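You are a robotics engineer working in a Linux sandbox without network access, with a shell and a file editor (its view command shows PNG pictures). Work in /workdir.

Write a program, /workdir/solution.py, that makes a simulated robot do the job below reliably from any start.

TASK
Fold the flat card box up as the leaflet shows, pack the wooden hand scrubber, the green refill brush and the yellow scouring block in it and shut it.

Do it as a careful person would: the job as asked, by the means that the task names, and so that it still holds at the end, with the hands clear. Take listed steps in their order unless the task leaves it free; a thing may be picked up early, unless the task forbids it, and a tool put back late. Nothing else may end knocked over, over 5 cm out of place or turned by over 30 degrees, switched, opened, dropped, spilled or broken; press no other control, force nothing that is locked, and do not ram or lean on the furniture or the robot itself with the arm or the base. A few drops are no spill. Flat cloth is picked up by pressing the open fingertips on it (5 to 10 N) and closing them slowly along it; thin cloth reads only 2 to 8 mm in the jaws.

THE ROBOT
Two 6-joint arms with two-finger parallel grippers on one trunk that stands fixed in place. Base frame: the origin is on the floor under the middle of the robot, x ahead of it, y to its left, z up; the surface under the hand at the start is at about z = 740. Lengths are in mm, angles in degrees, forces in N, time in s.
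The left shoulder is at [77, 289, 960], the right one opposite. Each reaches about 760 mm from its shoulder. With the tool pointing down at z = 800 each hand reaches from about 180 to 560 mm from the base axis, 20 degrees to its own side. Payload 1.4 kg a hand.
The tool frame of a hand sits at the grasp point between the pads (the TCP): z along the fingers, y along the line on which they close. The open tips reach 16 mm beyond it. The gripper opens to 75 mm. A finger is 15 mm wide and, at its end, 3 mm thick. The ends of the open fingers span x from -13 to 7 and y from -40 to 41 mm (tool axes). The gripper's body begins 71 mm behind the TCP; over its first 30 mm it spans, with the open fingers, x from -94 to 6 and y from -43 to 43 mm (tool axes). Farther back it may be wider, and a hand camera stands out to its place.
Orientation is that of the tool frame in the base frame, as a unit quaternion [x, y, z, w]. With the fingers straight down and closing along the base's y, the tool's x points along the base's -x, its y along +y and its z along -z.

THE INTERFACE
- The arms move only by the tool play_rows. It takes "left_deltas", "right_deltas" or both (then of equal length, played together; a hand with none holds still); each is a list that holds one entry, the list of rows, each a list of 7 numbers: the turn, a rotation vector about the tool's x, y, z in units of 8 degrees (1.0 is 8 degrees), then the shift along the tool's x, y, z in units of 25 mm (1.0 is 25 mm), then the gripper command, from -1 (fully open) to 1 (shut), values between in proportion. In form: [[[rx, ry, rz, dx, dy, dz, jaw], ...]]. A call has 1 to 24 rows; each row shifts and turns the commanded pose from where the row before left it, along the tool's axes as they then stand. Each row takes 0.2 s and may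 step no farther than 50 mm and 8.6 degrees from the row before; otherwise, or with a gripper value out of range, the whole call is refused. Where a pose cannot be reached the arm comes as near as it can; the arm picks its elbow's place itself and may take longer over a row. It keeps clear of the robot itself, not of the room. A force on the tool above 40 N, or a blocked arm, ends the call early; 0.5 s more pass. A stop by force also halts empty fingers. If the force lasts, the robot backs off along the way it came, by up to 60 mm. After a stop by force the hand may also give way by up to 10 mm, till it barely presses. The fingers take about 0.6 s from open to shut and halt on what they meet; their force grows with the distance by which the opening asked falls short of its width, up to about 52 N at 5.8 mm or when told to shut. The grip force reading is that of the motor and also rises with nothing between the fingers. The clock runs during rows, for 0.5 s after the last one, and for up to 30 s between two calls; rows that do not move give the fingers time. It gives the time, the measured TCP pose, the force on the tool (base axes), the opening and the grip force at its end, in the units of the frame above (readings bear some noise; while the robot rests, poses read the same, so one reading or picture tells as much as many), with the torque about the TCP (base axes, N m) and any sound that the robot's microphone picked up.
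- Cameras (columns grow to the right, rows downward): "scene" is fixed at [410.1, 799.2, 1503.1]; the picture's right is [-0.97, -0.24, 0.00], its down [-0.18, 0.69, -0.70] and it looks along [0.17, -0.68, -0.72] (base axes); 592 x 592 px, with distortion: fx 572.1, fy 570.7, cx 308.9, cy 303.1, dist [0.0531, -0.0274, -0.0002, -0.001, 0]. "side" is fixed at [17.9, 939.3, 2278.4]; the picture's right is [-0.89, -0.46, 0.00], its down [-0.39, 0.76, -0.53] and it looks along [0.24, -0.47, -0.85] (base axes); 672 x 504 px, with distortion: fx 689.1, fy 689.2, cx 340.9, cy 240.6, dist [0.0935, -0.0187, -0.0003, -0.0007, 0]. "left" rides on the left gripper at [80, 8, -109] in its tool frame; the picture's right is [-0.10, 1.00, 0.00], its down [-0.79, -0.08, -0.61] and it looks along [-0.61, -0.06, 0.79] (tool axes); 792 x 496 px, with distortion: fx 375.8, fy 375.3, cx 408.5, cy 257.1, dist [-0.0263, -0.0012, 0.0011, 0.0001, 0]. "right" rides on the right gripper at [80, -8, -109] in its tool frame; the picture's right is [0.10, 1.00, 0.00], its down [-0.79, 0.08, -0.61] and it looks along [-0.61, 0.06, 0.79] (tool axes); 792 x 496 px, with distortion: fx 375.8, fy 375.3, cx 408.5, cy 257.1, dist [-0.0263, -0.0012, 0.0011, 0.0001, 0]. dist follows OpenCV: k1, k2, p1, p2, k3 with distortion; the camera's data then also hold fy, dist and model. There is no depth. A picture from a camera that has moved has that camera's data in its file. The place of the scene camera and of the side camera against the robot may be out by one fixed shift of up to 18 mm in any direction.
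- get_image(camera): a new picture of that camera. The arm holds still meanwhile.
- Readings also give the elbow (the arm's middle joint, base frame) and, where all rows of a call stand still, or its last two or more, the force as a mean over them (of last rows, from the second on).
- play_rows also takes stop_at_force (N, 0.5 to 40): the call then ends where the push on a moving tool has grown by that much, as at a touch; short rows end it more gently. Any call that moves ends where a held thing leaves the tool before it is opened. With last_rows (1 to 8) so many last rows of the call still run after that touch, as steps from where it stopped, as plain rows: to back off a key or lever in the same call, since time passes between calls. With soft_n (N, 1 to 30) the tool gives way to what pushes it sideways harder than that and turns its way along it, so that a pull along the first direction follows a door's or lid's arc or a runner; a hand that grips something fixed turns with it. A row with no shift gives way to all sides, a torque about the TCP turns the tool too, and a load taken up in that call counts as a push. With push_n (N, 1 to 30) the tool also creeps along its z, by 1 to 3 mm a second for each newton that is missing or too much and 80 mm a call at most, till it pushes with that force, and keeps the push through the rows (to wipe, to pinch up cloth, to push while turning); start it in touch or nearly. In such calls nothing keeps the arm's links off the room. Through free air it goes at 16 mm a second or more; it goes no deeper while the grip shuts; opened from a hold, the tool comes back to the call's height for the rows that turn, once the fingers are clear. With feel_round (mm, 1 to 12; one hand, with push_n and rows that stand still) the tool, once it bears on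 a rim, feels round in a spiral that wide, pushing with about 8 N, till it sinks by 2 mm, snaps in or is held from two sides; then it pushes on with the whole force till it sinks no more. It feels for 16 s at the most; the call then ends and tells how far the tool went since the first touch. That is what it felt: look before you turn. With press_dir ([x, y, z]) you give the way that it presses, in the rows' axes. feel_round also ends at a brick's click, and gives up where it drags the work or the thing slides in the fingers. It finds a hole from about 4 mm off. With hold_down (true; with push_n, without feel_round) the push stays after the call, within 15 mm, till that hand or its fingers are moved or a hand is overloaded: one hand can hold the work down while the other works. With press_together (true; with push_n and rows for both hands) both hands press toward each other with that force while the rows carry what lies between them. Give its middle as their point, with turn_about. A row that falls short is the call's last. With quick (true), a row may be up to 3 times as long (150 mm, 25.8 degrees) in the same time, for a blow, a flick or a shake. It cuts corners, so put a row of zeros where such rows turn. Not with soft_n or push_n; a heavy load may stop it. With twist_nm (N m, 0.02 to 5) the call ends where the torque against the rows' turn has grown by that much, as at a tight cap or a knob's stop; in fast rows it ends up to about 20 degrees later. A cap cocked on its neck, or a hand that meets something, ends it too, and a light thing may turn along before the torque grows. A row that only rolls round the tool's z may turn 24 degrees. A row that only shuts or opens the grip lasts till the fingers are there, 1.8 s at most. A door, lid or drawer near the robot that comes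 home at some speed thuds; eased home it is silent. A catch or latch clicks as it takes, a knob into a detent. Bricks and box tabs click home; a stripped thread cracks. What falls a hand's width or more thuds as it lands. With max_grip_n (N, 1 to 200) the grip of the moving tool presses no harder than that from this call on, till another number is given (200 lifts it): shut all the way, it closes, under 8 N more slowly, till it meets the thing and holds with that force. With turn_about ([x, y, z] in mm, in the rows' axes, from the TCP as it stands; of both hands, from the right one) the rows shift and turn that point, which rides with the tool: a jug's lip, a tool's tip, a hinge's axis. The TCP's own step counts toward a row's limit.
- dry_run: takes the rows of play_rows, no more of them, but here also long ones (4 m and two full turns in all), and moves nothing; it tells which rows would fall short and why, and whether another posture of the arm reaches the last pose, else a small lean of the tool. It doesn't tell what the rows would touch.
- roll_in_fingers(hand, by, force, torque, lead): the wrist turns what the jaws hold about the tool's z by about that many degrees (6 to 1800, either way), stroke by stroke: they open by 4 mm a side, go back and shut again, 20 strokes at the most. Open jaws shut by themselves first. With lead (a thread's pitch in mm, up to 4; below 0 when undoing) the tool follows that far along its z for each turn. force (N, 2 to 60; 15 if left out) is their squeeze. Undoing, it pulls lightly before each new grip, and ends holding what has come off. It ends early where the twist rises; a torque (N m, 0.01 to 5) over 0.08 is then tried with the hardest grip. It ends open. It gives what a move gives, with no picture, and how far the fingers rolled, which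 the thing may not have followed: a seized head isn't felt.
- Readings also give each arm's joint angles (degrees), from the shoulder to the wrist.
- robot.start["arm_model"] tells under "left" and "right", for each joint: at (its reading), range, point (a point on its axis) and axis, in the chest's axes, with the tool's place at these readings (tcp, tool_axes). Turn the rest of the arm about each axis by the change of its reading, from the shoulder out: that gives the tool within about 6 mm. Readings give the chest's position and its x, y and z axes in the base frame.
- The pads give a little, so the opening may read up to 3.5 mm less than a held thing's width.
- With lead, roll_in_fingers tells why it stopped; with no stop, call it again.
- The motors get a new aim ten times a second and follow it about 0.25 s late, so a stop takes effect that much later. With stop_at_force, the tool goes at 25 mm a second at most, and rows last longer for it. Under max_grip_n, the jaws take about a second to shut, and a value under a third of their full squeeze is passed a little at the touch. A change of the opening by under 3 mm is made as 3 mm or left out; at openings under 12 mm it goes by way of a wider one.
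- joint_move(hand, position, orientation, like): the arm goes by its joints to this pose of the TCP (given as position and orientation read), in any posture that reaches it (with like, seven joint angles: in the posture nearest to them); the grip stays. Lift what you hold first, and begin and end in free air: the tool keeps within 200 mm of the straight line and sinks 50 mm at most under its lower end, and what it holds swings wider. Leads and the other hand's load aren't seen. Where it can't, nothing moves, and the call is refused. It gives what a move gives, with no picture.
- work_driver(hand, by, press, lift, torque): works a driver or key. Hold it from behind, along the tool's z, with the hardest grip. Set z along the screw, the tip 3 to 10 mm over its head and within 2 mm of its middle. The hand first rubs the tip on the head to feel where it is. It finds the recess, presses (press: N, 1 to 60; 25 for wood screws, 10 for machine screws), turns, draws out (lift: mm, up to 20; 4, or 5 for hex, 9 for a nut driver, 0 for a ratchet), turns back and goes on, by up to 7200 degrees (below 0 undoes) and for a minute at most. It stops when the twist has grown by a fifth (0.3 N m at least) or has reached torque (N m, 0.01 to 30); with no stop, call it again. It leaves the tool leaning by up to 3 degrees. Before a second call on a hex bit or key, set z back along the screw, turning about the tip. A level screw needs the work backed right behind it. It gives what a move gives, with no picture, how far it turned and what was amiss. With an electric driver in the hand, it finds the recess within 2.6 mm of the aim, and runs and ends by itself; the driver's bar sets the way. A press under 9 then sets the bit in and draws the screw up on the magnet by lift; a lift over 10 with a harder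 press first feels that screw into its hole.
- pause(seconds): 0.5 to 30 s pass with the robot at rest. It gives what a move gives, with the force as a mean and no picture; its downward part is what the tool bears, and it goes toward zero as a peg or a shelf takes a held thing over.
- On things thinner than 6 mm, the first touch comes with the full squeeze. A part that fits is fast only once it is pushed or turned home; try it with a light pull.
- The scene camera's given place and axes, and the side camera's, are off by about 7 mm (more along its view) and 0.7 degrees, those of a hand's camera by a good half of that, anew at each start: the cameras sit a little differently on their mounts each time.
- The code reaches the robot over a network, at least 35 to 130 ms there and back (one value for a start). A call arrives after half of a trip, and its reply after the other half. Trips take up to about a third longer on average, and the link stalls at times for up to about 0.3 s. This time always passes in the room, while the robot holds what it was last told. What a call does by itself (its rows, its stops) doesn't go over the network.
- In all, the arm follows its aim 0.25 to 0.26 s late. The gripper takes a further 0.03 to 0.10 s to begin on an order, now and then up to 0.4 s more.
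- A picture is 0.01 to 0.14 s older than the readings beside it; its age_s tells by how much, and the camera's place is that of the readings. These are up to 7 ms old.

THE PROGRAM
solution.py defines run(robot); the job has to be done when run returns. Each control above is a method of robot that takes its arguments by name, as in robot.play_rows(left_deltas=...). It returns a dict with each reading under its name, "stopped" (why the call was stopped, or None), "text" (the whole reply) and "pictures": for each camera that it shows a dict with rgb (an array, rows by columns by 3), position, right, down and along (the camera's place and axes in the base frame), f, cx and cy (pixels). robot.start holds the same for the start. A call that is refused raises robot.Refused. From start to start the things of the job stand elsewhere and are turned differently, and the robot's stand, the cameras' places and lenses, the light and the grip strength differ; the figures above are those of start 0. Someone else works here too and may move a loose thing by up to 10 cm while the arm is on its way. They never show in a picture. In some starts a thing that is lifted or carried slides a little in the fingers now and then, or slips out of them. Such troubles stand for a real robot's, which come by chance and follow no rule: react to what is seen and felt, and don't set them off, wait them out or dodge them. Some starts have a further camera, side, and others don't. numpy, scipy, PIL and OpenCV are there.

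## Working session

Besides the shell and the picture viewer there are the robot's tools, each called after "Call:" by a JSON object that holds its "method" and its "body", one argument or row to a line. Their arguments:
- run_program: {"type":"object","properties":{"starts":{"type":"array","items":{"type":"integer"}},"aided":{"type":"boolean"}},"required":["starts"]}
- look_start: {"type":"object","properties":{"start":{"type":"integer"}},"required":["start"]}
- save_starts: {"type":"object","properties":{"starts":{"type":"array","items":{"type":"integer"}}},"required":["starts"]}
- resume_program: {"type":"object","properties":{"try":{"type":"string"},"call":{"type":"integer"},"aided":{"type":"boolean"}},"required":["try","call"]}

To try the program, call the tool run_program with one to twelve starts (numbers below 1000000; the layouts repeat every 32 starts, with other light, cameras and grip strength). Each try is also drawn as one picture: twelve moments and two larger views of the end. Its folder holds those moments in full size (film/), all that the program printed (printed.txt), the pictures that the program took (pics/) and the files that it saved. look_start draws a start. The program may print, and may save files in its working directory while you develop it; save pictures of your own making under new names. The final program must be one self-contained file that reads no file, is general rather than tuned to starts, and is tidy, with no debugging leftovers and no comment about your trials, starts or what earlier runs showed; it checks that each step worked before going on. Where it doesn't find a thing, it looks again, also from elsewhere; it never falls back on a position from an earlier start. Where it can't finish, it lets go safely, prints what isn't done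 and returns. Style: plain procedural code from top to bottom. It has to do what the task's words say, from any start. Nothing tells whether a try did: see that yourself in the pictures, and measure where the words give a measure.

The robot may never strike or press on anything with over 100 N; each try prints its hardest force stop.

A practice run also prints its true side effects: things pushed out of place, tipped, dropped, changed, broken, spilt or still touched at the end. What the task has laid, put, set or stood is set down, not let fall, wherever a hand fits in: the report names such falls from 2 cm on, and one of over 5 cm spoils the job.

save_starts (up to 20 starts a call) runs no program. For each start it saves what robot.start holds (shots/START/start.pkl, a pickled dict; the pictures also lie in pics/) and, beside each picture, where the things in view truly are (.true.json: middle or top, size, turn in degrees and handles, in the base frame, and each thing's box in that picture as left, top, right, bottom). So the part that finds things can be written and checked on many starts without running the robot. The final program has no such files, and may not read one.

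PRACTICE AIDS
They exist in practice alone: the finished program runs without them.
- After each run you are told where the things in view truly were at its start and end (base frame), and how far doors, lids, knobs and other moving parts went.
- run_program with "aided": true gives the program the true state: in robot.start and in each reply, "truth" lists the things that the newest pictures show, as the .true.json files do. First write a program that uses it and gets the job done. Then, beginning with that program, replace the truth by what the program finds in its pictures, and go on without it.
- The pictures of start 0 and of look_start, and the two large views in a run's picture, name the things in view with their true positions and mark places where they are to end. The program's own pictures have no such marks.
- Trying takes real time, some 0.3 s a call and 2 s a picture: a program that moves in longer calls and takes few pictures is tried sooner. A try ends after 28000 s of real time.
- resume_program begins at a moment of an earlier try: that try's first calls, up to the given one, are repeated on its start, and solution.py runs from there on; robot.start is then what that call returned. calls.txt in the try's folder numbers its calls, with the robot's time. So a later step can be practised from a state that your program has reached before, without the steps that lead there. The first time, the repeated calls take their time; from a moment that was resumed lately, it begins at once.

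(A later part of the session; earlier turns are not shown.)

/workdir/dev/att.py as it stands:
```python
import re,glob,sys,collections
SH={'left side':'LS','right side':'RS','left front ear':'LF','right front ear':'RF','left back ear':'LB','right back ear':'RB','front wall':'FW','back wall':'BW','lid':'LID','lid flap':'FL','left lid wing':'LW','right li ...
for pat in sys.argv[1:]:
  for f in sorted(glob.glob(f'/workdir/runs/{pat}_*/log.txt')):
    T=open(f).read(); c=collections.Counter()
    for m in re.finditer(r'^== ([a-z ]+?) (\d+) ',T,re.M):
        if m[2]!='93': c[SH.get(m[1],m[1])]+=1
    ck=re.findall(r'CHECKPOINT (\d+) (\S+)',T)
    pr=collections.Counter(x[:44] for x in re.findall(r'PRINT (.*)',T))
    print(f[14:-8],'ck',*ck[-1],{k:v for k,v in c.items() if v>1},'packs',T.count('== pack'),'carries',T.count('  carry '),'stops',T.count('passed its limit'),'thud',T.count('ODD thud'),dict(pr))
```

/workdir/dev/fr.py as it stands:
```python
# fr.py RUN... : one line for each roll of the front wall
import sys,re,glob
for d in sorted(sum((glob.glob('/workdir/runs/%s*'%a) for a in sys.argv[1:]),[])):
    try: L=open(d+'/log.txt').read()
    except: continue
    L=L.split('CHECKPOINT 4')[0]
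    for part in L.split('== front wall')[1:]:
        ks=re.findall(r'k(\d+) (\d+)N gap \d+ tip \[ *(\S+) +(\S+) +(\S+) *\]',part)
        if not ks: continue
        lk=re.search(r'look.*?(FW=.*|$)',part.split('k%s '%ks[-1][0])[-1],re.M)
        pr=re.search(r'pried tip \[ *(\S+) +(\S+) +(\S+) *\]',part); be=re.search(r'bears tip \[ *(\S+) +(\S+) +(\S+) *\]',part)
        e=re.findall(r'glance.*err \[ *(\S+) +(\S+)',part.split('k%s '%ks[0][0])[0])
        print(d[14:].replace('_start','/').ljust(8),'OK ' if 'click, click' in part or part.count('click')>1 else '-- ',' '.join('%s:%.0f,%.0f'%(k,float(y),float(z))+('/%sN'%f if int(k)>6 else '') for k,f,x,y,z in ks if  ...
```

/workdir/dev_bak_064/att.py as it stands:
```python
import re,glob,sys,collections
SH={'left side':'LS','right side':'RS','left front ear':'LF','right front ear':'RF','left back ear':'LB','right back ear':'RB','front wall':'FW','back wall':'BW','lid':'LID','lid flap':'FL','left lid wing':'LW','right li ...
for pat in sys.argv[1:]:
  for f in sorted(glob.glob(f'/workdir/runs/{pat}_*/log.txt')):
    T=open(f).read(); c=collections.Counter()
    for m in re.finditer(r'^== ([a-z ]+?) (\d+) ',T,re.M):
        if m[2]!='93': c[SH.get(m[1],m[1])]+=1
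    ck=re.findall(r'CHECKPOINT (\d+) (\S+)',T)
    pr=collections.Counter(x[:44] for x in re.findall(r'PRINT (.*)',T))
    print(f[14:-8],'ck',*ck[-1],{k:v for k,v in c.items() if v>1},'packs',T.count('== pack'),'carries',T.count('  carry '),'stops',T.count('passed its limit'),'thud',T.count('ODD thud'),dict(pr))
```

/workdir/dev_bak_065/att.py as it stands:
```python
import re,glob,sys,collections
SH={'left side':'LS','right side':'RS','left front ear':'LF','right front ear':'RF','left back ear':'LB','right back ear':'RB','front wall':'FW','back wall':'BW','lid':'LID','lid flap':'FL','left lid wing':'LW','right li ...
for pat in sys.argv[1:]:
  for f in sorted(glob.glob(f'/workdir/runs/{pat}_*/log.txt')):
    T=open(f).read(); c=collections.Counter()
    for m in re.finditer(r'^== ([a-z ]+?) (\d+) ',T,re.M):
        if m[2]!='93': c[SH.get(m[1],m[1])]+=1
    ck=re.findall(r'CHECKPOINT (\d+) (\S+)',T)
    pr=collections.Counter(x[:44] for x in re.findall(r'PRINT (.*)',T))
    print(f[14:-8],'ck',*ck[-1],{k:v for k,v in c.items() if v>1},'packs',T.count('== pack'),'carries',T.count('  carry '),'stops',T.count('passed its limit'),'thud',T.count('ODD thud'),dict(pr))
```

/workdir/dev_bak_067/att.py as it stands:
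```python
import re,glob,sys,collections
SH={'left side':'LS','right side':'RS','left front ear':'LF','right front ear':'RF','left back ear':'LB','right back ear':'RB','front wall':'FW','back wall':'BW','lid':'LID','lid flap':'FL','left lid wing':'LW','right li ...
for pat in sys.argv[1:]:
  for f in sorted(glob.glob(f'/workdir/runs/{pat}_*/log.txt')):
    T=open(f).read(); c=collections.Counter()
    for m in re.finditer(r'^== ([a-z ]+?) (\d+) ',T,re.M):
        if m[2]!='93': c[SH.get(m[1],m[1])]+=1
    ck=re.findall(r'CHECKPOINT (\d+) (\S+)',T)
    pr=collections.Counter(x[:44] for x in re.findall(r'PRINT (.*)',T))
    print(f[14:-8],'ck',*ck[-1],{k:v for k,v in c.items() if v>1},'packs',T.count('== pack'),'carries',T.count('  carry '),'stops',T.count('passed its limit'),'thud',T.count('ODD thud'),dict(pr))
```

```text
truly, parts that move: flat card box left front ear turns from 90 (shut) to 0 (open) degrees: -0 at the start, -30.8 to 159.8 on the way, 89.6 at the end; flat card box wall top turns from 90 (shut) to 0 (open) degrees: -0 at the start, -0.3 to 98.6 on the way, 80.9 at the end; flat card box inner wall turns from 90 (shut) to 0 (open) degrees: 0 at the start, -0.2 to 102.9 on the way, 98.2 at the end; flat card box front wall turns from 90 (shut) to 0 (open) degrees: -0 at the start, -0.1 to 90.5 on the way, 89.5 at the end; flat card box left side turns from 90 (shut) to 0 (open) degrees: 0 at the start, 0 to 147.8 on the way, 89.1 at the end; flat card box right front ear turns from 90 (shut) to 0 (open) degrees: -0 at the start, -39.3 to 163 on the way, 89.6 at the end; flat card box left back ear turns from 90 (shut) to 0 (open) degrees: 0 at the start, -30.7 to 157.8 on the way, 85 at the end; flat card box right side turns from 90 (shut) to 0 (open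) degrees: 0 at the start, 0 to 150 on the way, 89.4 at the end

start 227: the program ran to its end; ended at 1049 s after 620 calls; force stops 0; side effects: none; picture: runs/068_start227/film.png
truly, at the start (base frame, mm): flat card box middle [431.0, 230.0, 741.0], turned -43.0 degrees; wooden hand scrubber middle [357.0, -82.0, 754.0], turned -102.0 degrees; flat card box inside top [432.0, 232.0, 743.0], turned -43.0 degrees; green refill brush middle [438.0, -109.0, 754.0], turned 74.0 degrees; yellow scouring block middle [520.0, -130.0, 754.0], turned -109.0 degrees; flat card box wall top middle [340.0, 133.0, 741.0], turned to -0.0 degrees (shut 90.0, open 0.0); flat card box inner wall middle [320.0, 111.0, 741.0], turned to 0.0 degrees (shut 90.0, open 0.0); flat card box front wall middle [360.0, 155.0, 741.0], turned to -0.0 degrees (shut 90.0, open 0.0); flat card box left front ear middle [271.0, 239.0, 741.0], turned to -0.0 degrees (shut 90.0, open 0.0); flat card box right front ear middle [451.0, 71.0, 741.0], turned to -0.0 degrees (shut 90.0, open 0.0); flat card box left side middle [340.0, 314.0, 741.0], turned to 0.0 degrees (shut 90.0, open 0.0); flat card box right side middle [521.0, 146.0, 741.0], turned to 0.0 degrees (shut 90.0, open 0.0); flat card box back wall middle [501.0, 306.0, 741.0], turned to -0.0 degrees (shut 90.0, open 0.0); flat card box left back ear middle [410.0, 389.0, 741.0], turned to 0.0 degrees (shut 90.0, open 0.0); grey order tray middle [439.0, -106.0, 746.0], turned -106.0 degrees; flat card box right back ear middle [591.0, 222.0, 741.0], turned to 0.0 degrees (shut 90.0, open 0.0)
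truly, at the end (base frame, mm): flat card box middle [385.0, 116.0, 741.0], turned 0.0 degrees; wooden hand scrubber middle [385.0, -95.0, 754.0], turned -102.0 degrees; flat card box inside top [385.0, 117.0, 743.0], turned 0.0 degrees; green refill brush middle [438.0, -109.0, 754.0], turned 74.0 degrees; yellow scouring block middle [520.0, -130.0, 754.0], turned -109.0 degrees; flat card box lid flap middle [384.0, 410.0, 742.0], turned to 0.1 degrees (shut 90.0, open 0.0); flat card box left lid wing middle [272.0, 320.0, 742.0], turned to 0.2 degrees (shut 90.0, open 0.0); flat card box lid middle [384.0, 317.0, 742.0], turned to -0.3 degrees (shut 90.0, open 0.0); flat card box left back ear middle [317.0, 191.0, 769.0], turned to 84.9 degrees (shut 90.0, open 0.0); flat card box right lid wing middle [496.0, 321.0, 742.0], turned to 0.2 degrees (shut 90.0, open 0.0); flat card box back wall middle [385.0, 219.0, 742.0], turned to 0.2 degrees (shut 90.0, open 0.0); flat card box right back ear middle [452.0, 189.0, 768.0], turned to 90.6 degrees (shut 90.0, open 0.0); flat card box left side middle [288.0, 115.0, 768.0], turned to 88.8 degrees (shut 90.0, open 0.0); tea towel middle [541.0, 682.0, 760.0], its own corners [[654.0, 607.0, 769.0], [654.0, 756.0, 745.0], [440.0, 756.0, 745.0], [432.0, 611.0, 764.0]], 25% lying open; white towel tub middle [543.0, 680.0, 765.0], turned -90.0 degrees; flat card box right side middle [482.0, 116.0, 768.0], turned to 90.1 degrees (shut 90.0, open 0.0)
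truly, parts that move: flat card box wall top turns from 90 (shut) to 0 (open) degrees: -0 at the start, -0 to 99 on the way, 80.2 at the end; flat card box inner wall turns from 90 (shut) to 0 (open) degrees: 0 at the start, 0 to 108.6 on the way, 98.9 at the end; flat card box front wall turns from 90 (shut) to 0 (open) degrees: -0 at the start, -0 to 90.5 on the way, 89.5 at the end; flat card box left front ear turns from 90 (shut) to 0 (open) degrees: -0 at the start, -9.7 to 151.6 on the way, 89.6 at the end; flat card box right front ear turns from 90 (shut) to 0 (open) degrees: -0 at the start, -48.2 to 162.7 on the way, 89.6 at the end; flat card box left side turns from 90 (shut) to 0 (open) degrees: 0 at the start, 0 to 139.3 on the way, 88.8 at the end; flat card box right side turns from 90 (shut) to 0 (open) degrees: 0 at the start, 0 to 152 on the way, 90.1 at the end; flat card box back wall turns from 90 (shut) to 0 (open) degrees: -0 at the start, -1.7 to 2.9 on the way, 0.2 at the end

start 259: the program ran to its end; ended at 1024 s after 590 calls; force stops 1, the hardest at 40 N; side effects: none; picture: runs/068_start259/film.png
truly, at the start (base frame, mm): flat card box middle [431.0, 230.0, 741.0], turned -43.0 degrees; wooden hand scrubber middle [357.0, -82.0, 754.0], turned -102.0 degrees; flat card box inside top [432.0, 232.0, 743.0], turned -43.0 degrees; green refill brush middle [438.0, -109.0, 754.0], turned 74.0 degrees; yellow scouring block middle [520.0, -130.0, 754.0], turned -109.0 degrees; flat card box front wall middle [360.0, 155.0, 741.0], turned to -0.0 degrees (shut 90.0, open 0.0); flat card box wall top middle [340.0, 133.0, 741.0], turned to -0.0 degrees (shut 90.0, open 0.0); flat card box inner wall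 middle [320.0, 111.0, 741.0], turned to 0.0 degrees (shut 90.0, open 0.0); flat card box left front ear middle [271.0, 239.0, 741.0], turned to -0.0 degrees (shut 90.0, open 0.0); flat card box left side middle [340.0, 314.0, 741.0], turned to 0.0 degrees (shut 90.0, open 0.0); flat card box right front ear middle [451.0, 71.0, 741.0], turned to -0.0 degrees (shut 90.0, open 0.0); flat card box right side middle [521.0, 146.0, 741.0], turned to 0.0 degrees (shut 90.0, open 0.0); flat card box back wall middle [501.0, 306.0, 741.0], turned to -0.0 degrees (shut 90.0, open 0.0); flat card box left back ear middle [410.0, 389.0, 741.0], turned to 0.0 degrees (shut 90.0, open 0.0); flat card box right back ear middle [591.0, 222.0, 741.0], turned to 0.0 degrees (shut 90.0, open 0.0); flat card box lid middle [568.0, 378.0, 741.0], turned to 0.0 degrees (shut 90.0, open 0.0)
truly, at the end (base frame, mm): flat card box middle [380.0, 115.0, 742.0], turned -8.0 degrees; wooden hand scrubber middle [357.0, -82.0, 754.0], turned -102.0 degrees; flat card box inside top [380.0, 117.0, 743.0], turned -8.0 degrees; green refill brush middle [438.0, -109.0, 754.0], turned 74.0 degrees; yellow scouring block middle [520.0, -130.0, 754.0], turned -109.0 degrees; flat card box left lid wing middle [299.0, 334.0, 742.0], turned to 0.1 degrees (shut 90.0, open 0.0); flat card box lid flap middle [423.0, 407.0, 742.0], turned to 0.0 degrees (shut 90.0, open 0.0); flat card box lid middle [410.0, 314.0, 742.0], turned to -0.1 degrees (shut 90.0, open 0.0); flat card box left back ear middle [324.0, 199.0, 769.0], turned to 86.5 degrees (shut 90.0, open 0.0); flat card box back wall middle [395.0, 217.0, 742.0], turned to 0.0 degrees (shut 90.0, open 0.0); flat card box right lid wing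 middle [521.0, 301.0, 742.0], turned to 0.0 degrees (shut 90.0, open 0.0); flat card box right back ear middle [457.0, 177.0, 768.0], turned to 92.3 degrees (shut 90.0, open 0.0); flat card box left side middle [284.0, 130.0, 768.0], turned to 88.7 degrees (shut 90.0, open 0.0); tea towel middle [541.0, 682.0, 760.0], its own corners [[654.0, 607.0, 769.0], [654.0, 756.0, 745.0], [440.0, 756.0, 745.0], [432.0, 611.0, 764.0]], 25% lying open; white towel tub middle [543.0, 680.0, 765.0], turned -90.0 degrees
truly, parts that move: flat card box front wall turns from 90 (shut) to 0 (open) degrees: -0 at the start, -0 to 90.9 on the way, 89.6 at the end; flat card box wall top turns from 90 (shut) to 0 (open) degrees: -0 at the start, -0 to 99 on the way, 80 at the end; flat card box inner wall turns from 90 (shut) to 0 (open) degrees: 0 at the start, -1.4 to 111.2 on the way, 99.2 at the end; flat card box left front ear turns from 90 (shut) to 0 (open) degrees: -0 at the start, -27.9 to 158.6 on the way, 89.6 at the end; flat card box left side turns from 90 (shut) to 0 (open) degrees: 0 at the start, 0 to 147 on the way, 88.7 at the end; flat card box right front ear turns from 90 (shut) to 0 (open) degrees: -0 at the start, -43.9 to 163.6 on the way, 89.6 at the end; flat card box right side turns from 90 (shut) to 0 (open) degrees: 0 at the start, 0 to 151.1 on the way, 90.5 at the end; flat card box back wall turns from 90 (shut) to 0 (open) degrees: -0 at the start, -1.3 to 2.1 on the way, 0 at the end

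start 168: the program ran to its end; ended at 1138 s after 641 calls; force stops 0; side effects: none; picture: runs/068_start168/film.png
truly, at the start (base frame, mm): flat card box middle [412.0, 329.0, 741.0], turned -138.0 degrees; wooden hand scrubber middle [524.0, -156.0, 754.0], turned 63.0 degrees; flat card box inside top [413.0, 327.0, 743.0], turned -138.0 degrees; green refill brush middle [453.0, -110.0, 754.0], turned -121.0 degrees; yellow scouring block middle [378.0, -69.0, 754.0], turned 56.0 degrees; flat card box right side middle [320.0, 246.0, 741.0], turned to 0.0 degrees (shut 90.0, open 0.0); flat card box right back ear middle [389.0, 170.0, 741.0], turned to 0.0 degrees (shut 90.0, open 0.0); flat card box right front ear middle [252.0, 322.0, 741.0], turned to -0.0 degrees (shut 90.0, open 0.0); flat card box back wall middle [481.0, 252.0, 741.0], turned to -0.0 degrees (shut 90.0, open 0.0); flat card box right lid wing middle [466.0, 102.0, 741.0], turned to 0.0 degrees (shut 90.0, open 0.0); flat card box front wall middle [342.0, 405.0, 741.0], turned to -0.0 degrees (shut 90.0, open 0.0); flat card box wall top middle [322.0, 427.0, 741.0], turned to -0.0 degrees (shut 90.0, open 0.0); flat card box lid middle [547.0, 180.0, 741.0], turned to 0.0 degrees (shut 90.0, open 0.0); flat card box inner wall middle [303.0, 449.0, 741.0], turned to 0.0 degrees (shut 90.0, open 0.0); flat card box left side middle [503.0, 411.0, 741.0], turned to 0.0 degrees (shut 90.0, open 0.0); flat card box left back ear middle [572.0, 335.0, 741.0], turned to 0.0 degrees (shut 90.0, open 0.0)
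truly, at the end (base frame, mm): flat card box middle [389.0, 122.0, 742.0], turned -8.0 degrees; wooden hand scrubber middle [524.0, -156.0, 754.0], turned 63.0 degrees; flat card box inside top [389.0, 124.0, 743.0], turned -8.0 degrees; green refill brush middle [453.0, -110.0, 754.0], turned -121.0 degrees; yellow scouring block middle [378.0, -69.0, 754.0], turned 56.0 degrees; flat card box left lid wing middle [307.0, 341.0, 742.0], turned to 0.2 degrees (shut 90.0, open 0.0); flat card box lid flap middle [432.0, 414.0, 742.0], turned to 0.0 degrees (shut 90.0, open 0.0); flat card box lid middle [418.0, 322.0, 742.0], turned to -0.0 degrees (shut 90.0, open 0.0); flat card box left back ear middle [333.0, 205.0, 768.0], turned to 90.1 degrees (shut 90.0, open 0.0); flat card box back wall middle [404.0, 225.0, 742.0], turned to 0.0 degrees (shut 90.0, open 0.0); flat card box right lid wing middle [529.0, 308.0, 742.0], turned to 0.3 degrees (shut 90.0, open 0.0); flat card box right back ear middle [465.0, 185.0, 768.0], turned to 90.3 degrees (shut 90.0, open 0.0); flat card box left side middle [293.0, 137.0, 768.0], turned to 90.2 degrees (shut 90.0, open 0.0); tea towel middle [491.0, 732.0, 760.0], its own corners [[604.0, 657.0, 769.0], [604.0, 806.0, 745.0], [390.0, 806.0, 745.0], [382.0, 661.0, 764.0]], 25% lying open; white towel tub middle [493.0, 730.0, 765.0], turned -90.0 degrees; flat card box right side middle [484.0, 108.0, 768.0], turned to 90.6 degrees (shut 90.0, open 0.0)
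truly, parts that move: flat card box right side turns from 90 (shut) to 0 (open) degrees: 0 at the start, 0 to 154 on the way, 90.6 at the end; flat card box right back ear turns from 90 (shut) to 0 (open) degrees: 0 at the start, -54.9 to 167.6 on the way, 90.3 at the end; flat card box right front ear turns from 90 (shut) to 0 (open) degrees: -0 at the start, -55 to 168.6 on the way, 89.6 at the end; flat card box back wall turns from 90 (shut) to 0 (open) degrees: -0 at the start, -0.8 to 1.8 on the way, 0 at the end; flat card box right lid wing turns from 90 (shut) to 0 (open) degrees: 0 at the start, 0 to 0.3 on the way, 0.3 at the end; flat card box front wall turns from 90 (shut) to 0 (open) degrees: -0 at the start, -0 to 90.6 on the way, 89.5 at the end; flat card box wall top turns from 90 (shut) to 0 (open) degrees: -0 at the start, -0 to 98.8 on the way, 80.5 at the end; flat card box lid turns from 90 (shut) to 0 (open) degrees: 0 at the start, -0.3 to 0.3 on the way, -0 at the end

start 200: the program ran to its end; ended at 1425 s after 775 calls; force stops 1, the hardest at 40 N; side effects: none; picture: runs/068_start200/film.png
truly, at the start (base frame, mm): flat card box middle [412.0, 329.0, 741.0], turned -138.0 degrees; wooden hand scrubber middle [524.0, -156.0, 754.0], turned 63.0 degrees; flat card box inside top [413.0, 327.0, 743.0], turned -138.0 degrees; green refill brush middle [453.0, -110.0, 754.0], turned -121.0 degrees; yellow scouring block middle [378.0, -69.0, 754.0], turned 56.0 degrees; flat card box right side middle [320.0, 246.0, 741.0], turned to 0.0 degrees (shut 90.0, open 0.0); flat card box right back ear middle [389.0, 170.0, 741.0], turned to 0.0 degrees (shut 90.0, open 0.0); flat card box right front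 ear middle [252.0, 322.0, 741.0], turned to -0.0 degrees (shut 90.0, open 0.0); flat card box back wall middle [481.0, 252.0, 741.0], turned to -0.0 degrees (shut 90.0, open 0.0); flat card box front wall middle [342.0, 405.0, 741.0], turned to -0.0 degrees (shut 90.0, open 0.0); flat card box right lid wing middle [466.0, 102.0, 741.0], turned to 0.0 degrees (shut 90.0, open 0.0); flat card box wall top middle [322.0, 427.0, 741.0], turned to -0.0 degrees (shut 90.0, open 0.0); flat card box inner wall middle [303.0, 449.0, 741.0], turned to 0.0 degrees (shut 90.0, open 0.0); flat card box lid middle [547.0, 180.0, 741.0], turned to 0.0 degrees (shut 90.0, open 0.0); flat card box left side middle [503.0, 411.0, 741.0], turned to 0.0 degrees (shut 90.0, open 0.0); flat card box left back ear middle [572.0, 335.0, 741.0], turned to 0.0 degrees (shut 90.0, open 0.0)
truly, at the end (base frame, mm): flat card box middle [389.0, 138.0, 742.0], turned -1.0 degrees; wooden hand scrubber middle [524.0, -156.0, 754.0], turned 63.0 degrees; flat card box inside top [389.0, 140.0, 743.0], turned -1.0 degrees; green refill brush middle [453.0, -110.0, 754.0], turned -121.0 degrees; yellow scouring block middle [378.0, -69.0, 754.0], turned 56.0 degrees; flat card box lid flap middle [392.0, 433.0, 742.0], turned to 0.0 degrees (shut 90.0, open 0.0); flat card box left lid wing middle [278.0, 344.0, 742.0], turned to 0.1 degrees (shut 90.0, open 0.0); flat card box lid middle [391.0, 339.0, 742.0], turned to -0.1 degrees (shut 90.0, open 0.0); flat card box left back ear middle [322.0, 214.0, 769.0], turned to 86.2 degrees (shut 90.0, open 0.0); flat card box back wall middle [390.0, 241.0, 742.0], turned to 0.0 degrees (shut 90.0, open 0.0); flat card box right lid wing middle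 [503.0, 341.0, 742.0], turned to 0.2 degrees (shut 90.0, open 0.0); flat card box right back ear middle [457.0, 212.0, 768.0], turned to 87.5 degrees (shut 90.0, open 0.0); flat card box left side middle [292.0, 139.0, 768.0], turned to 88.7 degrees (shut 90.0, open 0.0); flat card box right side middle [485.0, 137.0, 768.0], turned to 90.0 degrees (shut 90.0, open 0.0); tea towel middle [491.0, 732.0, 760.0], its own corners [[604.0, 657.0, 769.0], [604.0, 806.0, 745.0], [390.0, 806.0, 745.0], [382.0, 661.0, 764.0]], 25% lying open; white towel tub middle [493.0, 730.0, 765.0], turned -90.0 degrees
truly, parts that move: flat card box right side turns from 90 (shut) to 0 (open) degrees: 0 at the start, 0 to 158.3 on the way, 90 at the end; flat card box right back ear turns from 90 (shut) to 0 (open) degrees: 0 at the start, -69.2 to 163.1 on the way, 87.5 at the end; flat card box right front ear turns from 90 (shut) to 0 (open) degrees: -0 at the start, -69.3 to 164.4 on the way, 89.6 at the end; flat card box back wall turns from 90 (shut) to 0 (open) degrees: -0 at the start, -1.4 to 3.2 on the way, 0 at the end; flat card box front wall turns from 90 (shut) to 0 (open) degrees: -0 at the start, -0 to 90.5 on the way, 89.6 at the end; flat card box right lid wing turns from 90 (shut) to 0 (open) degrees: 0 at the start, 0 to 0.2 on the way, 0.2 at the end; flat card box wall top turns from 90 (shut) to 0 (open) degrees: -0 at the start, -0 to 97.8 on the way, 80.1 at the end; flat card box inner wall turns from 90 (shut) to 0 (open) degrees: 0 at the start, 0 to 108.1 on the way, 99 at the end

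start 232: the program ran to its end; ended at 334 s after 135 calls; force stops 0; side effects: none; picture: runs/068_start232/film.png
truly, at the start (base frame, mm): flat card box middle [412.0, 329.0, 741.0], turned -138.0 degrees; wooden hand scrubber middle [524.0, -156.0, 754.0], turned 63.0 degrees; flat card box inside top [413.0, 327.0, 743.0], turned -138.0 degrees; green refill brush middle [453.0, -110.0, 754.0], turned -121.0 degrees; yellow scouring block middle [378.0, -69.0, 754.0], turned 56.0 degrees; flat card box right side middle [320.0, 246.0, 741.0], turned to 0.0 degrees (shut 90.0, open 0.0); flat card box right back ear middle [389.0, 170.0, 741.0], turned to 0.0 degrees (shut 90.0, open 0.0); flat card box right front ear middle [252.0, 322.0, 741.0], turned to -0.0 degrees (shut 90.0, open 0.0); flat card box back wall middle [481.0, 252.0, 741.0], turned to -0.0 degrees (shut 90.0, open 0.0); flat card box right lid wing middle [466.0, 102.0, 741.0], turned to 0.0 degrees (shut 90.0, open 0.0); flat card box front wall middle [342.0, 405.0, 741.0], turned to -0.0 degrees (shut 90.0, open 0.0); flat card box wall top middle [322.0, 427.0, 741.0], turned to -0.0 degrees (shut 90.0, open 0.0); flat card box lid middle [547.0, 180.0, 741.0], turned to 0.0 degrees (shut 90.0, open 0.0); flat card box inner wall middle [303.0, 449.0, 741.0], turned to 0.0 degrees (shut 90.0, open 0.0); flat card box left side middle [503.0, 411.0, 741.0], turned to 0.0 degrees (shut 90.0, open 0.0); flat card box left back ear middle [572.0, 335.0, 741.0], turned to 0.0 degrees (shut 90.0, open 0.0)
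truly, at the end (base frame, mm): flat card box middle [412.0, 329.0, 741.0], turned -138.0 degrees; wooden hand scrubber middle [524.0, -156.0, 754.0], turned 63.0 degrees; flat card box inside top [413.0, 327.0, 743.0], turned -138.0 degrees; green refill brush middle [453.0, -110.0, 754.0], turned -121.0 degrees; yellow scouring block middle [378.0, -69.0, 754.0], turned 56.0 degrees; flat card box inner wall middle [303.0, 449.0, 741.0], turned to 0.0 degrees (shut 90.0, open 0.0); flat card box wall top middle [322.0, 427.0, 741.0], turned to -0.0 degrees (shut 90.0, open 0.0); flat card box front wall middle [342.0, 405.0, 741.0], turned to -0.0 degrees (shut 90.0, open 0.0); flat card box right front ear middle [252.0, 322.0, 741.0], turned to -0.0 degrees (shut 90.0, open 0.0); flat card box left front ear middle [434.0, 487.0, 741.0], turned to -0.0 degrees (shut 90.0, open 0.0); flat card box right side middle [320.0, 246.0, 741.0], turned to 0.0 degrees (shut 90.0, open 0.0); flat card box left side middle [503.0, 411.0, 741.0], turned to 0.0 degrees (shut 90.0, open 0.0); flat card box back wall middle [481.0, 252.0, 741.0], turned to -0.0 degrees (shut 90.0, open 0.0); flat card box right back ear middle [389.0, 170.0, 741.0], turned to 0.0 degrees (shut 90.0, open 0.0); flat card box left back ear middle [572.0, 335.0, 741.0], turned to 0.0 degrees (shut 90.0, open 0.0); tea towel middle [491.0, 732.0, 760.0], its own corners [[604.0, 657.0, 769.0], [604.0, 806.0, 745.0], [390.0, 806.0, 745.0], [382.0, 661.0, 764.0]], 25% lying open
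truly, parts that move: flat card box right side turns from 90 (shut) to 0 (open) degrees: 0 at the start, 0 to 0 on the way, 0 at the end; flat card box right back ear turns from 90 (shut) to 0 (open) degrees: 0 at the start, 0 to 0 on the way, 0 at the end; flat card box right front ear turns from 90 (shut) to 0 (open) degrees: -0 at the start, -0 to -0 on the way, -0 at the end; flat card box back wall turns from 90 (shut) to 0 (open) degrees: -0 at the start, -0 to -0 on the way, -0 at the end; flat card box right lid wing turns from 90 (shut) to 0 (open) degrees: 0 at the start, 0 to 0 on the way, 0 at the end; flat card box front wall turns from 90 (shut) to 0 (open) degrees: -0 at the start, -0 to -0 on the way, -0 at the end; flat card box wall top turns from 90 (shut) to 0 (open) degrees: -0 at the start, -0 to -0 on the way, -0 at the end; flat card box lid turns from 90 (shut) to 0 (open) degrees: 0 at the start, 0 to 0 on the way, 0 at the end

start 177: the program ran to its end; ended at 2549 s after 1645 calls; force stops 3, the hardest at 40 N; side effects: none; picture: runs/068_start177/film.png
truly, at the start (base frame, mm): flat card box middle [447.0, 260.0, 741.0], turned -84.0 degrees; wooden hand scrubber middle [618.0, 11.0, 754.0], turned 100.0 degrees; flat card box inside top [448.0, 260.0, 743.0], turned -84.0 degrees; green refill brush middle [533.0, 6.0, 754.0], turned -84.0 degrees; yellow scouring block middle [449.0, -5.0, 754.0], turned 93.0 degrees; flat card box wall top middle [314.0, 247.0, 741.0], turned to -0.0 degrees (shut 90.0, open 0.0); flat card box front wall middle [344.0, 250.0, 741.0], turned to -0.0 degrees (shut 90.0, open 0.0); flat card box inner wall middle [285.0, 244.0, 741.0], turned to -0.0 degrees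 (shut 90.0, open 0.0); flat card box right front ear middle [357.0, 127.0, 741.0], turned to -0.0 degrees (shut 90.0, open 0.0); flat card box left front ear middle [332.0, 372.0, 741.0], turned to -0.0 degrees (shut 90.0, open 0.0); flat card box right side middle [459.0, 137.0, 741.0], turned to 0.0 degrees (shut 90.0, open 0.0); flat card box left side middle [434.0, 383.0, 741.0], turned to 0.0 degrees (shut 90.0, open 0.0); flat card box back wall middle [549.0, 270.0, 741.0], turned to -0.0 degrees (shut 90.0, open 0.0); flat card box right back ear middle [561.0, 148.0, 741.0], turned to 0.0 degrees (shut 90.0, open 0.0); flat card box left back ear middle [537.0, 393.0, 741.0], turned to 0.0 degrees (shut 90.0, open 0.0); grey order tray middle [534.0, 3.0, 746.0], turned 96.0 degrees
truly, at the end (base frame, mm): flat card box middle [383.0, 136.0, 742.0], turned -1.0 degrees; wooden hand scrubber middle [619.0, 9.0, 754.0], turned 101.0 degrees; flat card box inside top [383.0, 138.0, 743.0], turned -1.0 degrees; green refill brush middle [535.0, 1.0, 754.0], turned -83.0 degrees; yellow scouring block middle [451.0, -12.0, 754.0], turned 94.0 degrees; flat card box lid flap middle [387.0, 431.0, 742.0], turned to 0.1 degrees (shut 90.0, open 0.0); flat card box left lid wing middle [274.0, 342.0, 742.0], turned to 0.3 degrees (shut 90.0, open 0.0); flat card box lid middle [386.0, 338.0, 742.0], turned to -0.3 degrees (shut 90.0, open 0.0); flat card box left back ear middle [317.0, 212.0, 768.0], turned to 88.0 degrees (shut 90.0, open 0.0); flat card box right lid wing middle [498.0, 339.0, 742.0], turned to 0.1 degrees (shut 90.0, open 0.0); flat card box back wall middle [385.0, 240.0, 742.0], turned to 0.2 degrees (shut 90.0, open 0.0); flat card box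 right back ear middle [451.0, 211.0, 768.0], turned to 86.1 degrees (shut 90.0, open 0.0); flat card box left side middle [287.0, 138.0, 768.0], turned to 90.6 degrees (shut 90.0, open 0.0); flat card box right side middle [479.0, 135.0, 768.0], turned to 90.8 degrees (shut 90.0, open 0.0)
truly, parts that move: flat card box wall top turns from 90 (shut) to 0 (open) degrees: -0 at the start, -0 to 98.4 on the way, 87 at the end; flat card box front wall turns from 90 (shut) to 0 (open) degrees: -0 at the start, -0.1 to 90.7 on the way, 89.5 at the end; flat card box inner wall turns from 90 (shut) to 0 (open) degrees: -0 at the start, -0 to 109 on the way, 92.3 at the end; flat card box right front ear turns from 90 (shut) to 0 (open) degrees: -0 at the start, -50.1 to 164.6 on the way, 89.6 at the end; flat card box left front ear turns from 90 (shut) to 0 (open) degrees: -0 at the start, -61.8 to 165 on the way, 89.6 at the end; flat card box right side turns from 90 (shut) to 0 (open) degrees: 0 at the start, 0 to 152.8 on the way, 90.8 at the end; flat card box left side turns from 90 (shut) to 0 (open) degrees: 0 at the start, 0 to 156.4 on the way, 90.6 at the end; flat card box back wall turns from 90 (shut) to 0 (open) degrees: -0 at the start, -3.4 to 3 on the way, 0.2 at the end

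start 209: the program ran to its end; ended at 1181 s after 651 calls; force stops 0; side effects: none; picture: runs/068_start209/film.png
truly, at the start (base frame, mm): flat card box middle [447.0, 260.0, 741.0], turned -84.0 degrees; wooden hand scrubber middle [618.0, 11.0, 754.0], turned 100.0 degrees; flat card box inside top [449.0, 260.0, 743.0], turned -84.0 degrees; green refill brush middle [533.0, 6.0, 754.0], turned -84.0 degrees; yellow scouring block middle [449.0, -6.0, 754.0], turned 93.0 degrees; flat card box wall top middle [314.0, 247.0, 741.0], turned to -0.0 degrees (shut 90.0, open 0.0); flat card box front wall middle [344.0, 250.0, 741.0], turned to -0.0 degrees (shut 90.0, open 0.0); flat card box inner wall middle [285.0, 244.0, 741.0], turned to -0.0 degrees (shut 90.0, open 0.0); flat card box right front ear middle [357.0, 127.0, 741.0], turned to -0.0 degrees (shut 90.0, open 0.0); flat card box right side middle [459.0, 137.0, 741.0], turned to 0.0 degrees (shut 90.0, open 0.0); flat card box left front ear middle [333.0, 372.0, 741.0], turned to -0.0 degrees (shut 90.0, open 0.0); flat card box left side middle [435.0, 382.0, 741.0], turned to 0.0 degrees (shut 90.0, open 0.0); flat card box back wall middle [550.0, 270.0, 741.0], turned to -0.0 degrees (shut 90.0, open 0.0); flat card box right back ear middle [561.0, 148.0, 741.0], turned to 0.0 degrees (shut 90.0, open 0.0); flat card box left back ear middle [537.0, 392.0, 741.0], turned to 0.0 degrees (shut 90.0, open 0.0); grey order tray middle [534.0, 3.0, 746.0], turned 96.0 degrees
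truly, at the end (base frame, mm): flat card box middle [377.0, 175.0, 741.0], turned 0.0 degrees; wooden hand scrubber middle [618.0, 11.0, 754.0], turned 100.0 degrees; flat card box inside top [377.0, 176.0, 743.0], turned 0.0 degrees; green refill brush middle [533.0, 6.0, 754.0], turned -84.0 degrees; yellow scouring block middle [449.0, -6.0, 754.0], turned 93.0 degrees; flat card box lid flap middle [378.0, 469.0, 741.0], turned to 0.0 degrees (shut 90.0, open 0.0); flat card box left lid wing middle [266.0, 379.0, 742.0], turned to 0.1 degrees (shut 90.0, open 0.0); flat card box lid middle [378.0, 376.0, 742.0], turned to -0.0 degrees (shut 90.0, open 0.0); flat card box left back ear middle [310.0, 250.0, 768.0], turned to 86.3 degrees (shut 90.0, open 0.0); flat card box back wall middle [377.0, 278.0, 742.0], turned to 0.0 degrees (shut 90.0, open 0.0); flat card box right lid wing middle [490.0, 379.0, 742.0], turned to 0.1 degrees (shut 90.0, open 0.0); flat card box right back ear middle [444.0, 246.0, 767.0], turned to 92.9 degrees (shut 90.0, open 0.0); flat card box left side middle [281.0, 175.0, 768.0], turned to 90.1 degrees (shut 90.0, open 0.0); flat card box right side middle [473.0, 174.0, 768.0], turned to 91.4 degrees (shut 90.0, open 0.0); flat card box wall top middle [377.0, 101.0, 795.0], turned to 80.1 degrees (shut 90.0, open 0.0); flat card box left front ear middle [310.0, 101.0, 768.0], turned to 89.6 degrees (shut 90.0, open 0.0)
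truly, parts that move: flat card box wall top turns from 90 (shut) to 0 (open) degrees: -0 at the start, -0 to 98.9 on the way, 80.1 at the end; flat card box front wall turns from 90 (shut) to 0 (open) degrees: -0 at the start, -0.2 to 90.5 on the way, 89.6 at the end; flat card box inner wall turns from 90 (shut) to 0 (open) degrees: -0 at the start, -0 to 111.6 on the way, 99 at the end; flat card box right front ear turns from 90 (shut) to 0 (open) degrees: -0 at the start, -59.5 to 164.5 on the way, 89.6 at the end; flat card box right side turns from 90 (shut) to 0 (open) degrees: 0 at the start, 0 to 155.2 on the way, 91.4 at the end; flat card box left front ear turns from 90 (shut) to 0 (open) degrees: -0 at the start, -42.7 to 164.4 on the way, 89.6 at the end; flat card box left side turns from 90 (shut) to 0 (open) degrees: 0 at the start, 0 to 150.5 on the way, 90.1 at the end; flat card box back wall turns from 90 (shut) to 0 (open) degrees: -0 at the start, -0.8 to 1.8 on the way, 0 at the end
```

```bash
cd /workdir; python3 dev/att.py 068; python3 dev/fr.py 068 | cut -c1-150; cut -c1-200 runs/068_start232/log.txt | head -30
```

```text
068_start131 ck 3 673.3 {'FW': 10} packs 0 carries 6 stops 0 thud 0 {'the right arm was held up': 1, 'the right hand is far off its path': 8, 'the front wall could not be folded. Not done': 1}
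068_start163 ck 4 1009.1 {'FW': 2} packs 0 carries 4 stops 0 thud 0 {}
068_start168 ck 4 1129.2 {'RS': 2, 'LB': 2, 'FW': 2} packs 0 carries 4 stops 0 thud 0 {'the right hand is far off its path': 1, 'the box has moved': 1}
068_start177 ck 3 1002.0 {'LS': 2, 'RB': 2, 'FW': 10} packs 0 carries 7 stops 3 thud 0 {'the left hand is far off its path': 1, 'the right arm was held up': 1, 'the front wall could not be folded. Not done': 1}
068_start195 ck 4 1248.0 {'FW': 5} packs 0 carries 4 stops 0 thud 0 {}
068_start200 ck 4 1417.3 {'RS': 2, 'LB': 2, 'FW': 5} packs 0 carries 5 stops 1 thud 0 {'the right hand is far off its path': 1, 'the box has moved': 1, 'the left arm was held up': 1}
068_start209 ck 4 1171.9 {'FW': 2} packs 0 carries 6 stops 0 thud 0 {}
068_start227 ck 4 1041.0 {'LS': 2, 'FW': 2} packs 0 carries 4 stops 0 thud 0 {}
068_start232 ck 0 145.2 {} packs 0 carries 0 stops 0 thud 0 {'the left side is out of reach': 12, 'the right side and the left side could not b': 1}
068_start259 ck 4 1016.8 {'RF': 2, 'FW': 2} packs 0 carries 4 stops 1 thud 0 {'the left arm was held up': 1}
068/131  --  3:-120,52 ey 4.7 FW=44 WT=17(14) IW=1
068/163  --  3:-121,50 ey 5.6 FW=45 WT=17(14) IW=1
068/168  --  3:-119,55 ey -0.4 FW=44 WT=15 IW=2
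068/177  --  3:-122,52 ey 1.4 FW=46 WT=16(13) IW=1(3)
068/195  --  3:-120,59 ey 4.8 
068/195  --  3:-124,40 ey 5.4 FW=11 WT=25(32) IW=9(4)
068/195  --  3:-122,53 ey 2. FW=33 WT=27(33) IW=11(7)
068/195  --  3:-121,56 ey 3. FW=35 WT=28(33) IW=11(7)
068/200  --  3:-124,51 ey -0.6 FW=29(26) WT=23(36) IW=11(1)
068/200  --  3:-120,56 ey -8.3 FW=34 WT=24(37) IW=12(2)
068/200  --  3:-120,57 ey -0.9 FW=38 WT=29(37) IW=11(2)
068/209  --  3:-122,52 ey 0.7 FW=45 WT=17(14) IW=0(3)
068/227  --  3:-124,49 ey 4.7 FW=44 WT=20(23) IW=3
068/259  --  3:-120,51 ey 5. FW=43(46) WT=17(14) IW=1
blank 360 [414, 337, -139]
  cal view left 77 103 [2.  1.  1.1 0.2 0.4 0.2] mount 0.97
  cal view left 43 62 [3.1 2.2 1.5 0.5 1.  0.5] mount 1.0
  cal view left 66 70 [0.8 1.3 0.9 0.4 0.3 0.1] mount 1.0
  cal view right 116 134 [1.3 0.7 0.7 0.2 0.3 0.1] mount 0.97
  cal view right 62 65 [1.8 2.7 2.3 0.7 0.4 0.3] mount 0.82
  cal view right 79 81 [0.7 0.4 0.8 0.2 0.3 0.1] mount 1.0
  cal view right 85 104 [0.8 0.7 0.6 0.2 0.2 0.2] mount 0.95
  cal view right 103 109 [1.1 0.5 0.6 0.1 0.2 0.1] mount 0.97
  cal view right 66 71 [2.4 2.6 3.1 0.7 0.8 0.2] mount 1.0
  cal view right 92 94 [1.8 0.7 0.5 0.2 0.3 0.1] mount 0.92
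  cal view left 94 114 [1.5 0.8 0.8 0.2 0.3 0.2] mount 0.97
  cal view left 61 75 [1.3 0.3 0.4 0.2 0.4 0.1] mount 0.95
  cal view left 122 144 [0.5 0.4 0.2 0.1 0.1 0.1] mount 1.0
  cal view left 85 103 [1.4 0.8 1.3 0.2 0.2 0.3] mount 0.85
cal [-0.2 -0.4  0.2  3.9 -1.2  0.3  8.6  2.4 -4.6 -0.8 -0.2 -0.2] [-0.   0.1  0.4 -1.   0.2  0.2 -8.6 -2.4  0.9  0.4  0.5  0.5] 14 [0.9 2.1 2.  1.6 1.3 1.2 0.9 1.9 2.4 0.9 3.  3.9 0.3 1. ]
spot yellow scouring block 0 0
spot yellow scouring block 0.97 [362.1 -73.1]
spot green refill brush 0.89 [ 435.1 -113.2]
spot wooden hand scrubber 0.73 [709.1 343.7]
spot wooden hand scrubber 0.48 [678.1 -49. ]
spot wooden hand scrubber 0.72 [660.4 240.7]
spot wooden hand scrubber 0.5 [686.6 227.5]
spot wooden hand scrubber 0.77 [ 501.1 -160.8]
spot wooden hand scrubber 0.96 [ 510.2 -158.5]
edge 130.0
CHECKPOINT 0 145.2 real 168 cpu 20 ['274060', '228960']
  in place left side -2.28
  place [ 410.   327.6 -137.1] -2.35
  place [ 410.   407.6 -137.1] -5.45
```

```bash
cd /workdir; awk '/CHECKPOINT 3/{p=1} p' runs/068_start131/log.txt | grep -E "look|PRINT|==|k1?[0-9] |down|ODD" | sed -E 's/err \[[^]]*\]//; s/(LS|RS|LF|RF|LB|RB|BW)=[-0-9()]+ ?//g;  s/\[[0-9]+N [0-9.]+\] *//' | cut -c1-140 | head -48
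```

```text
  #36 look 0.90 at 422 197 1  
== front wall 0 right [12.1  5.1 -0.5  8.2] 4 -1.31
 k1 2N gap 0 tip [   6.2 -175.9   27.5] F [-1. -5. -3.]
 k2 2N gap 0 tip [   8.7 -145.8   25.8] F [-5. -7.  2.]
 k3 2N gap 0 tip [   7.7 -119.6   52.2] F [ 1. -1. -4.]
 k4 2N gap 36  FW=90 WT=25 IW=7 r,off [31.1 -2. ] tip [ 10.3 -71.5  75.9] F [-1. -2.  5.]
  #41 look 0.85 at 419 197 1  FW=44 WT=17(14) IW=1
  #43 look 0.86 at 380 121 0  FW=43 WT=18(14)
== front wall 0 right [ 8.1 -0.1 -0.7 -0.1] 10 -0.24
 k4 2N gap 36  FW=90 WT=21 IW=4 r,off [17.7  0.8] tip [ -1.9 -79.2  65.4] F [-5. -5.  2.]
    k5 2N gap 46  FW=91 WT=36 IW=10 r,off [-26.7  -1.2] tip [ -1.6 -74.2  57.4] F [-3. -5.  6.]
    k6 3N gap 40  FW=91 WT=60 IW=10 r,off [20.5  2.5] tip [ -1.  -65.3  49.6] F [-3. -5.  7.]
    k7 8N gap 31  FW=91 WT=74 IW=11 r,off [21.   0.8] tip [ -0.7 -61.4  48.5] F [-3. -7. 13.]
  ODD None stopped in row 7 (right hand): the held thing left the tool; the commanded pose is now the measured one []
  ODD None stopped in row 2 (right hand): the held thing left the tool; the commanded pose is now the measured one []
  ODD None stopped in row 2 (right hand): the held thing left the tool; the commanded pose is now the measured one []
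  ODD None stopped in row 2 (right hand): the held thing left the tool; the commanded pose is now the measured one []
PRINT the right arm was held up
  #50 look 0.85 at 382 119 0  FW=50 WT=48(57) IW=14(1)
== front wall 0 right [ 8.1 -0.  -0.4  0.1] 10 -0.25
 k4 2N gap 36  FW=71 WT=67 IW=2 r,off [0.  0.7] tip [ -0.2 -74.7  67.4] F [-4. -3.  2.]
    k5 9N gap 45  FW=79 WT=82 IW=1 r,off [ 1.1 -0.6] tip [  0.3 -62.8  72.1] F [ 0. -2. 16.]
    k6 17N gap 41  FW=90 WT=96 IW=0 r,off [ 1.2 -1.7] tip [ -1.7 -52.9  69.1] F [ 1. -3. 26.]
    k7 17N gap 30  FW=91 WT=96 IW=0 r,off [ 1.6 -1.3] tip [ -0.9 -55.5  63.9] F [ 1. -5. 28.]
    k8 17N gap 20  FW=91 WT=96 IW=1 r,off [ 3.  -1.8] tip [  0.5 -57.   59.6] F [-1. -7. 26.]
    k9 17N gap 17  FW=91 WT=96 IW=1 r,off [ 1.4 -0.8] tip [ -0.6 -59.4  56.7] F [ 1. -5. 27.]
PRINT the right hand is far off its path
  #59 look 0.88 at 383 115 0  FW=51 WT=47(57) IW=13(1)
  #61 look 0.79 at 339 99 0  FW=49 WT=47(57) IW=12(1)
== front wall 0 right [ 8.  -0.  -0.3 -0.2] 10 -0.25
 k4 2N gap 36  FW=68 WT=67 IW=2 r,off [2.3 2.1] tip [ -1.5 -75.3  67.2] F [-4. -3.  2.]
    k5 9N gap 45  FW=73 WT=80 IW=2 r,off [2.9 2.6] tip [ -0.2 -66.   69.6] F [-1. -4. 19.]
    k6 17N gap 41  FW=91 WT=82 IW=1 r,off [1.4 3.3] tip [ -3.4 -52.4  66. ] F [-1. -2. 25.]
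    k7 17N gap 31  FW=91 WT=85 IW=1 r,off [2.7 2.4] tip [ -2.2 -53.6  62.3] F [ 0. -7. 29.]
    k8 17N gap 22  FW=91 WT=87 IW=0 r,off [ 3.4 -0.4] tip [ -0.6 -55.5  60.4] F [-0. -7. 29.]
    k9 17N gap 16  FW=91 WT=89 IW=0 r,off [1.6 0.6] tip [ -2.  -59.6  56.2] F [ 2. -5. 29.]
PRINT the right hand is far off its path
  #70 look 0.86 at 340 98 -0  FW=51 WT=47(57) IW=12(1)
== front wall 0 right [ 8.  -0.1 -0.1  0.1] 10 -0.26
 k4 2N gap 36  FW=68 WT=68 IW=2 r,off [1.6 1.2] tip [ -0.8 -75.4  67.5] F [-3. -3.  2.]
    k5 10N gap 45  FW=75 WT=87 IW=1 r,off [1.8 0.6] tip [ -0.1 -65.7  70.1] F [-2. -4. 18.]
    k6 17N gap 40  FW=91 WT=95 IW=0 r,off [1.4 1.6] tip [ -3.1 -53.1  65.9] F [ 0. -3. 27.]
    k7 17N gap 31  FW=91 WT=96 IW=-0 r,off [2.2 1.8] tip [ -2.5 -54.7  61.3] F [ 0. -6. 28.]
    k8 17N gap 20  FW=91 WT=96 IW=-0 r,off [ 2.1 -0.3] tip [ -1.8 -58.   58.3] F [ 1. -6. 28.]
    k9 17N gap 17  FW=91 WT=96 IW=-0 r,off [1.3 0.1] tip [ -2.3 -59.8  55.9] F [ 0. -6. 29.]
PRINT the right hand is far off its path
  #79 look 0.81 at 339 96 -0  FW=52 WT=47(57) IW=13(1)
== front wall 0 right [ 8.1 -0.1 -0.4 -0.1] 10 -0.26
```

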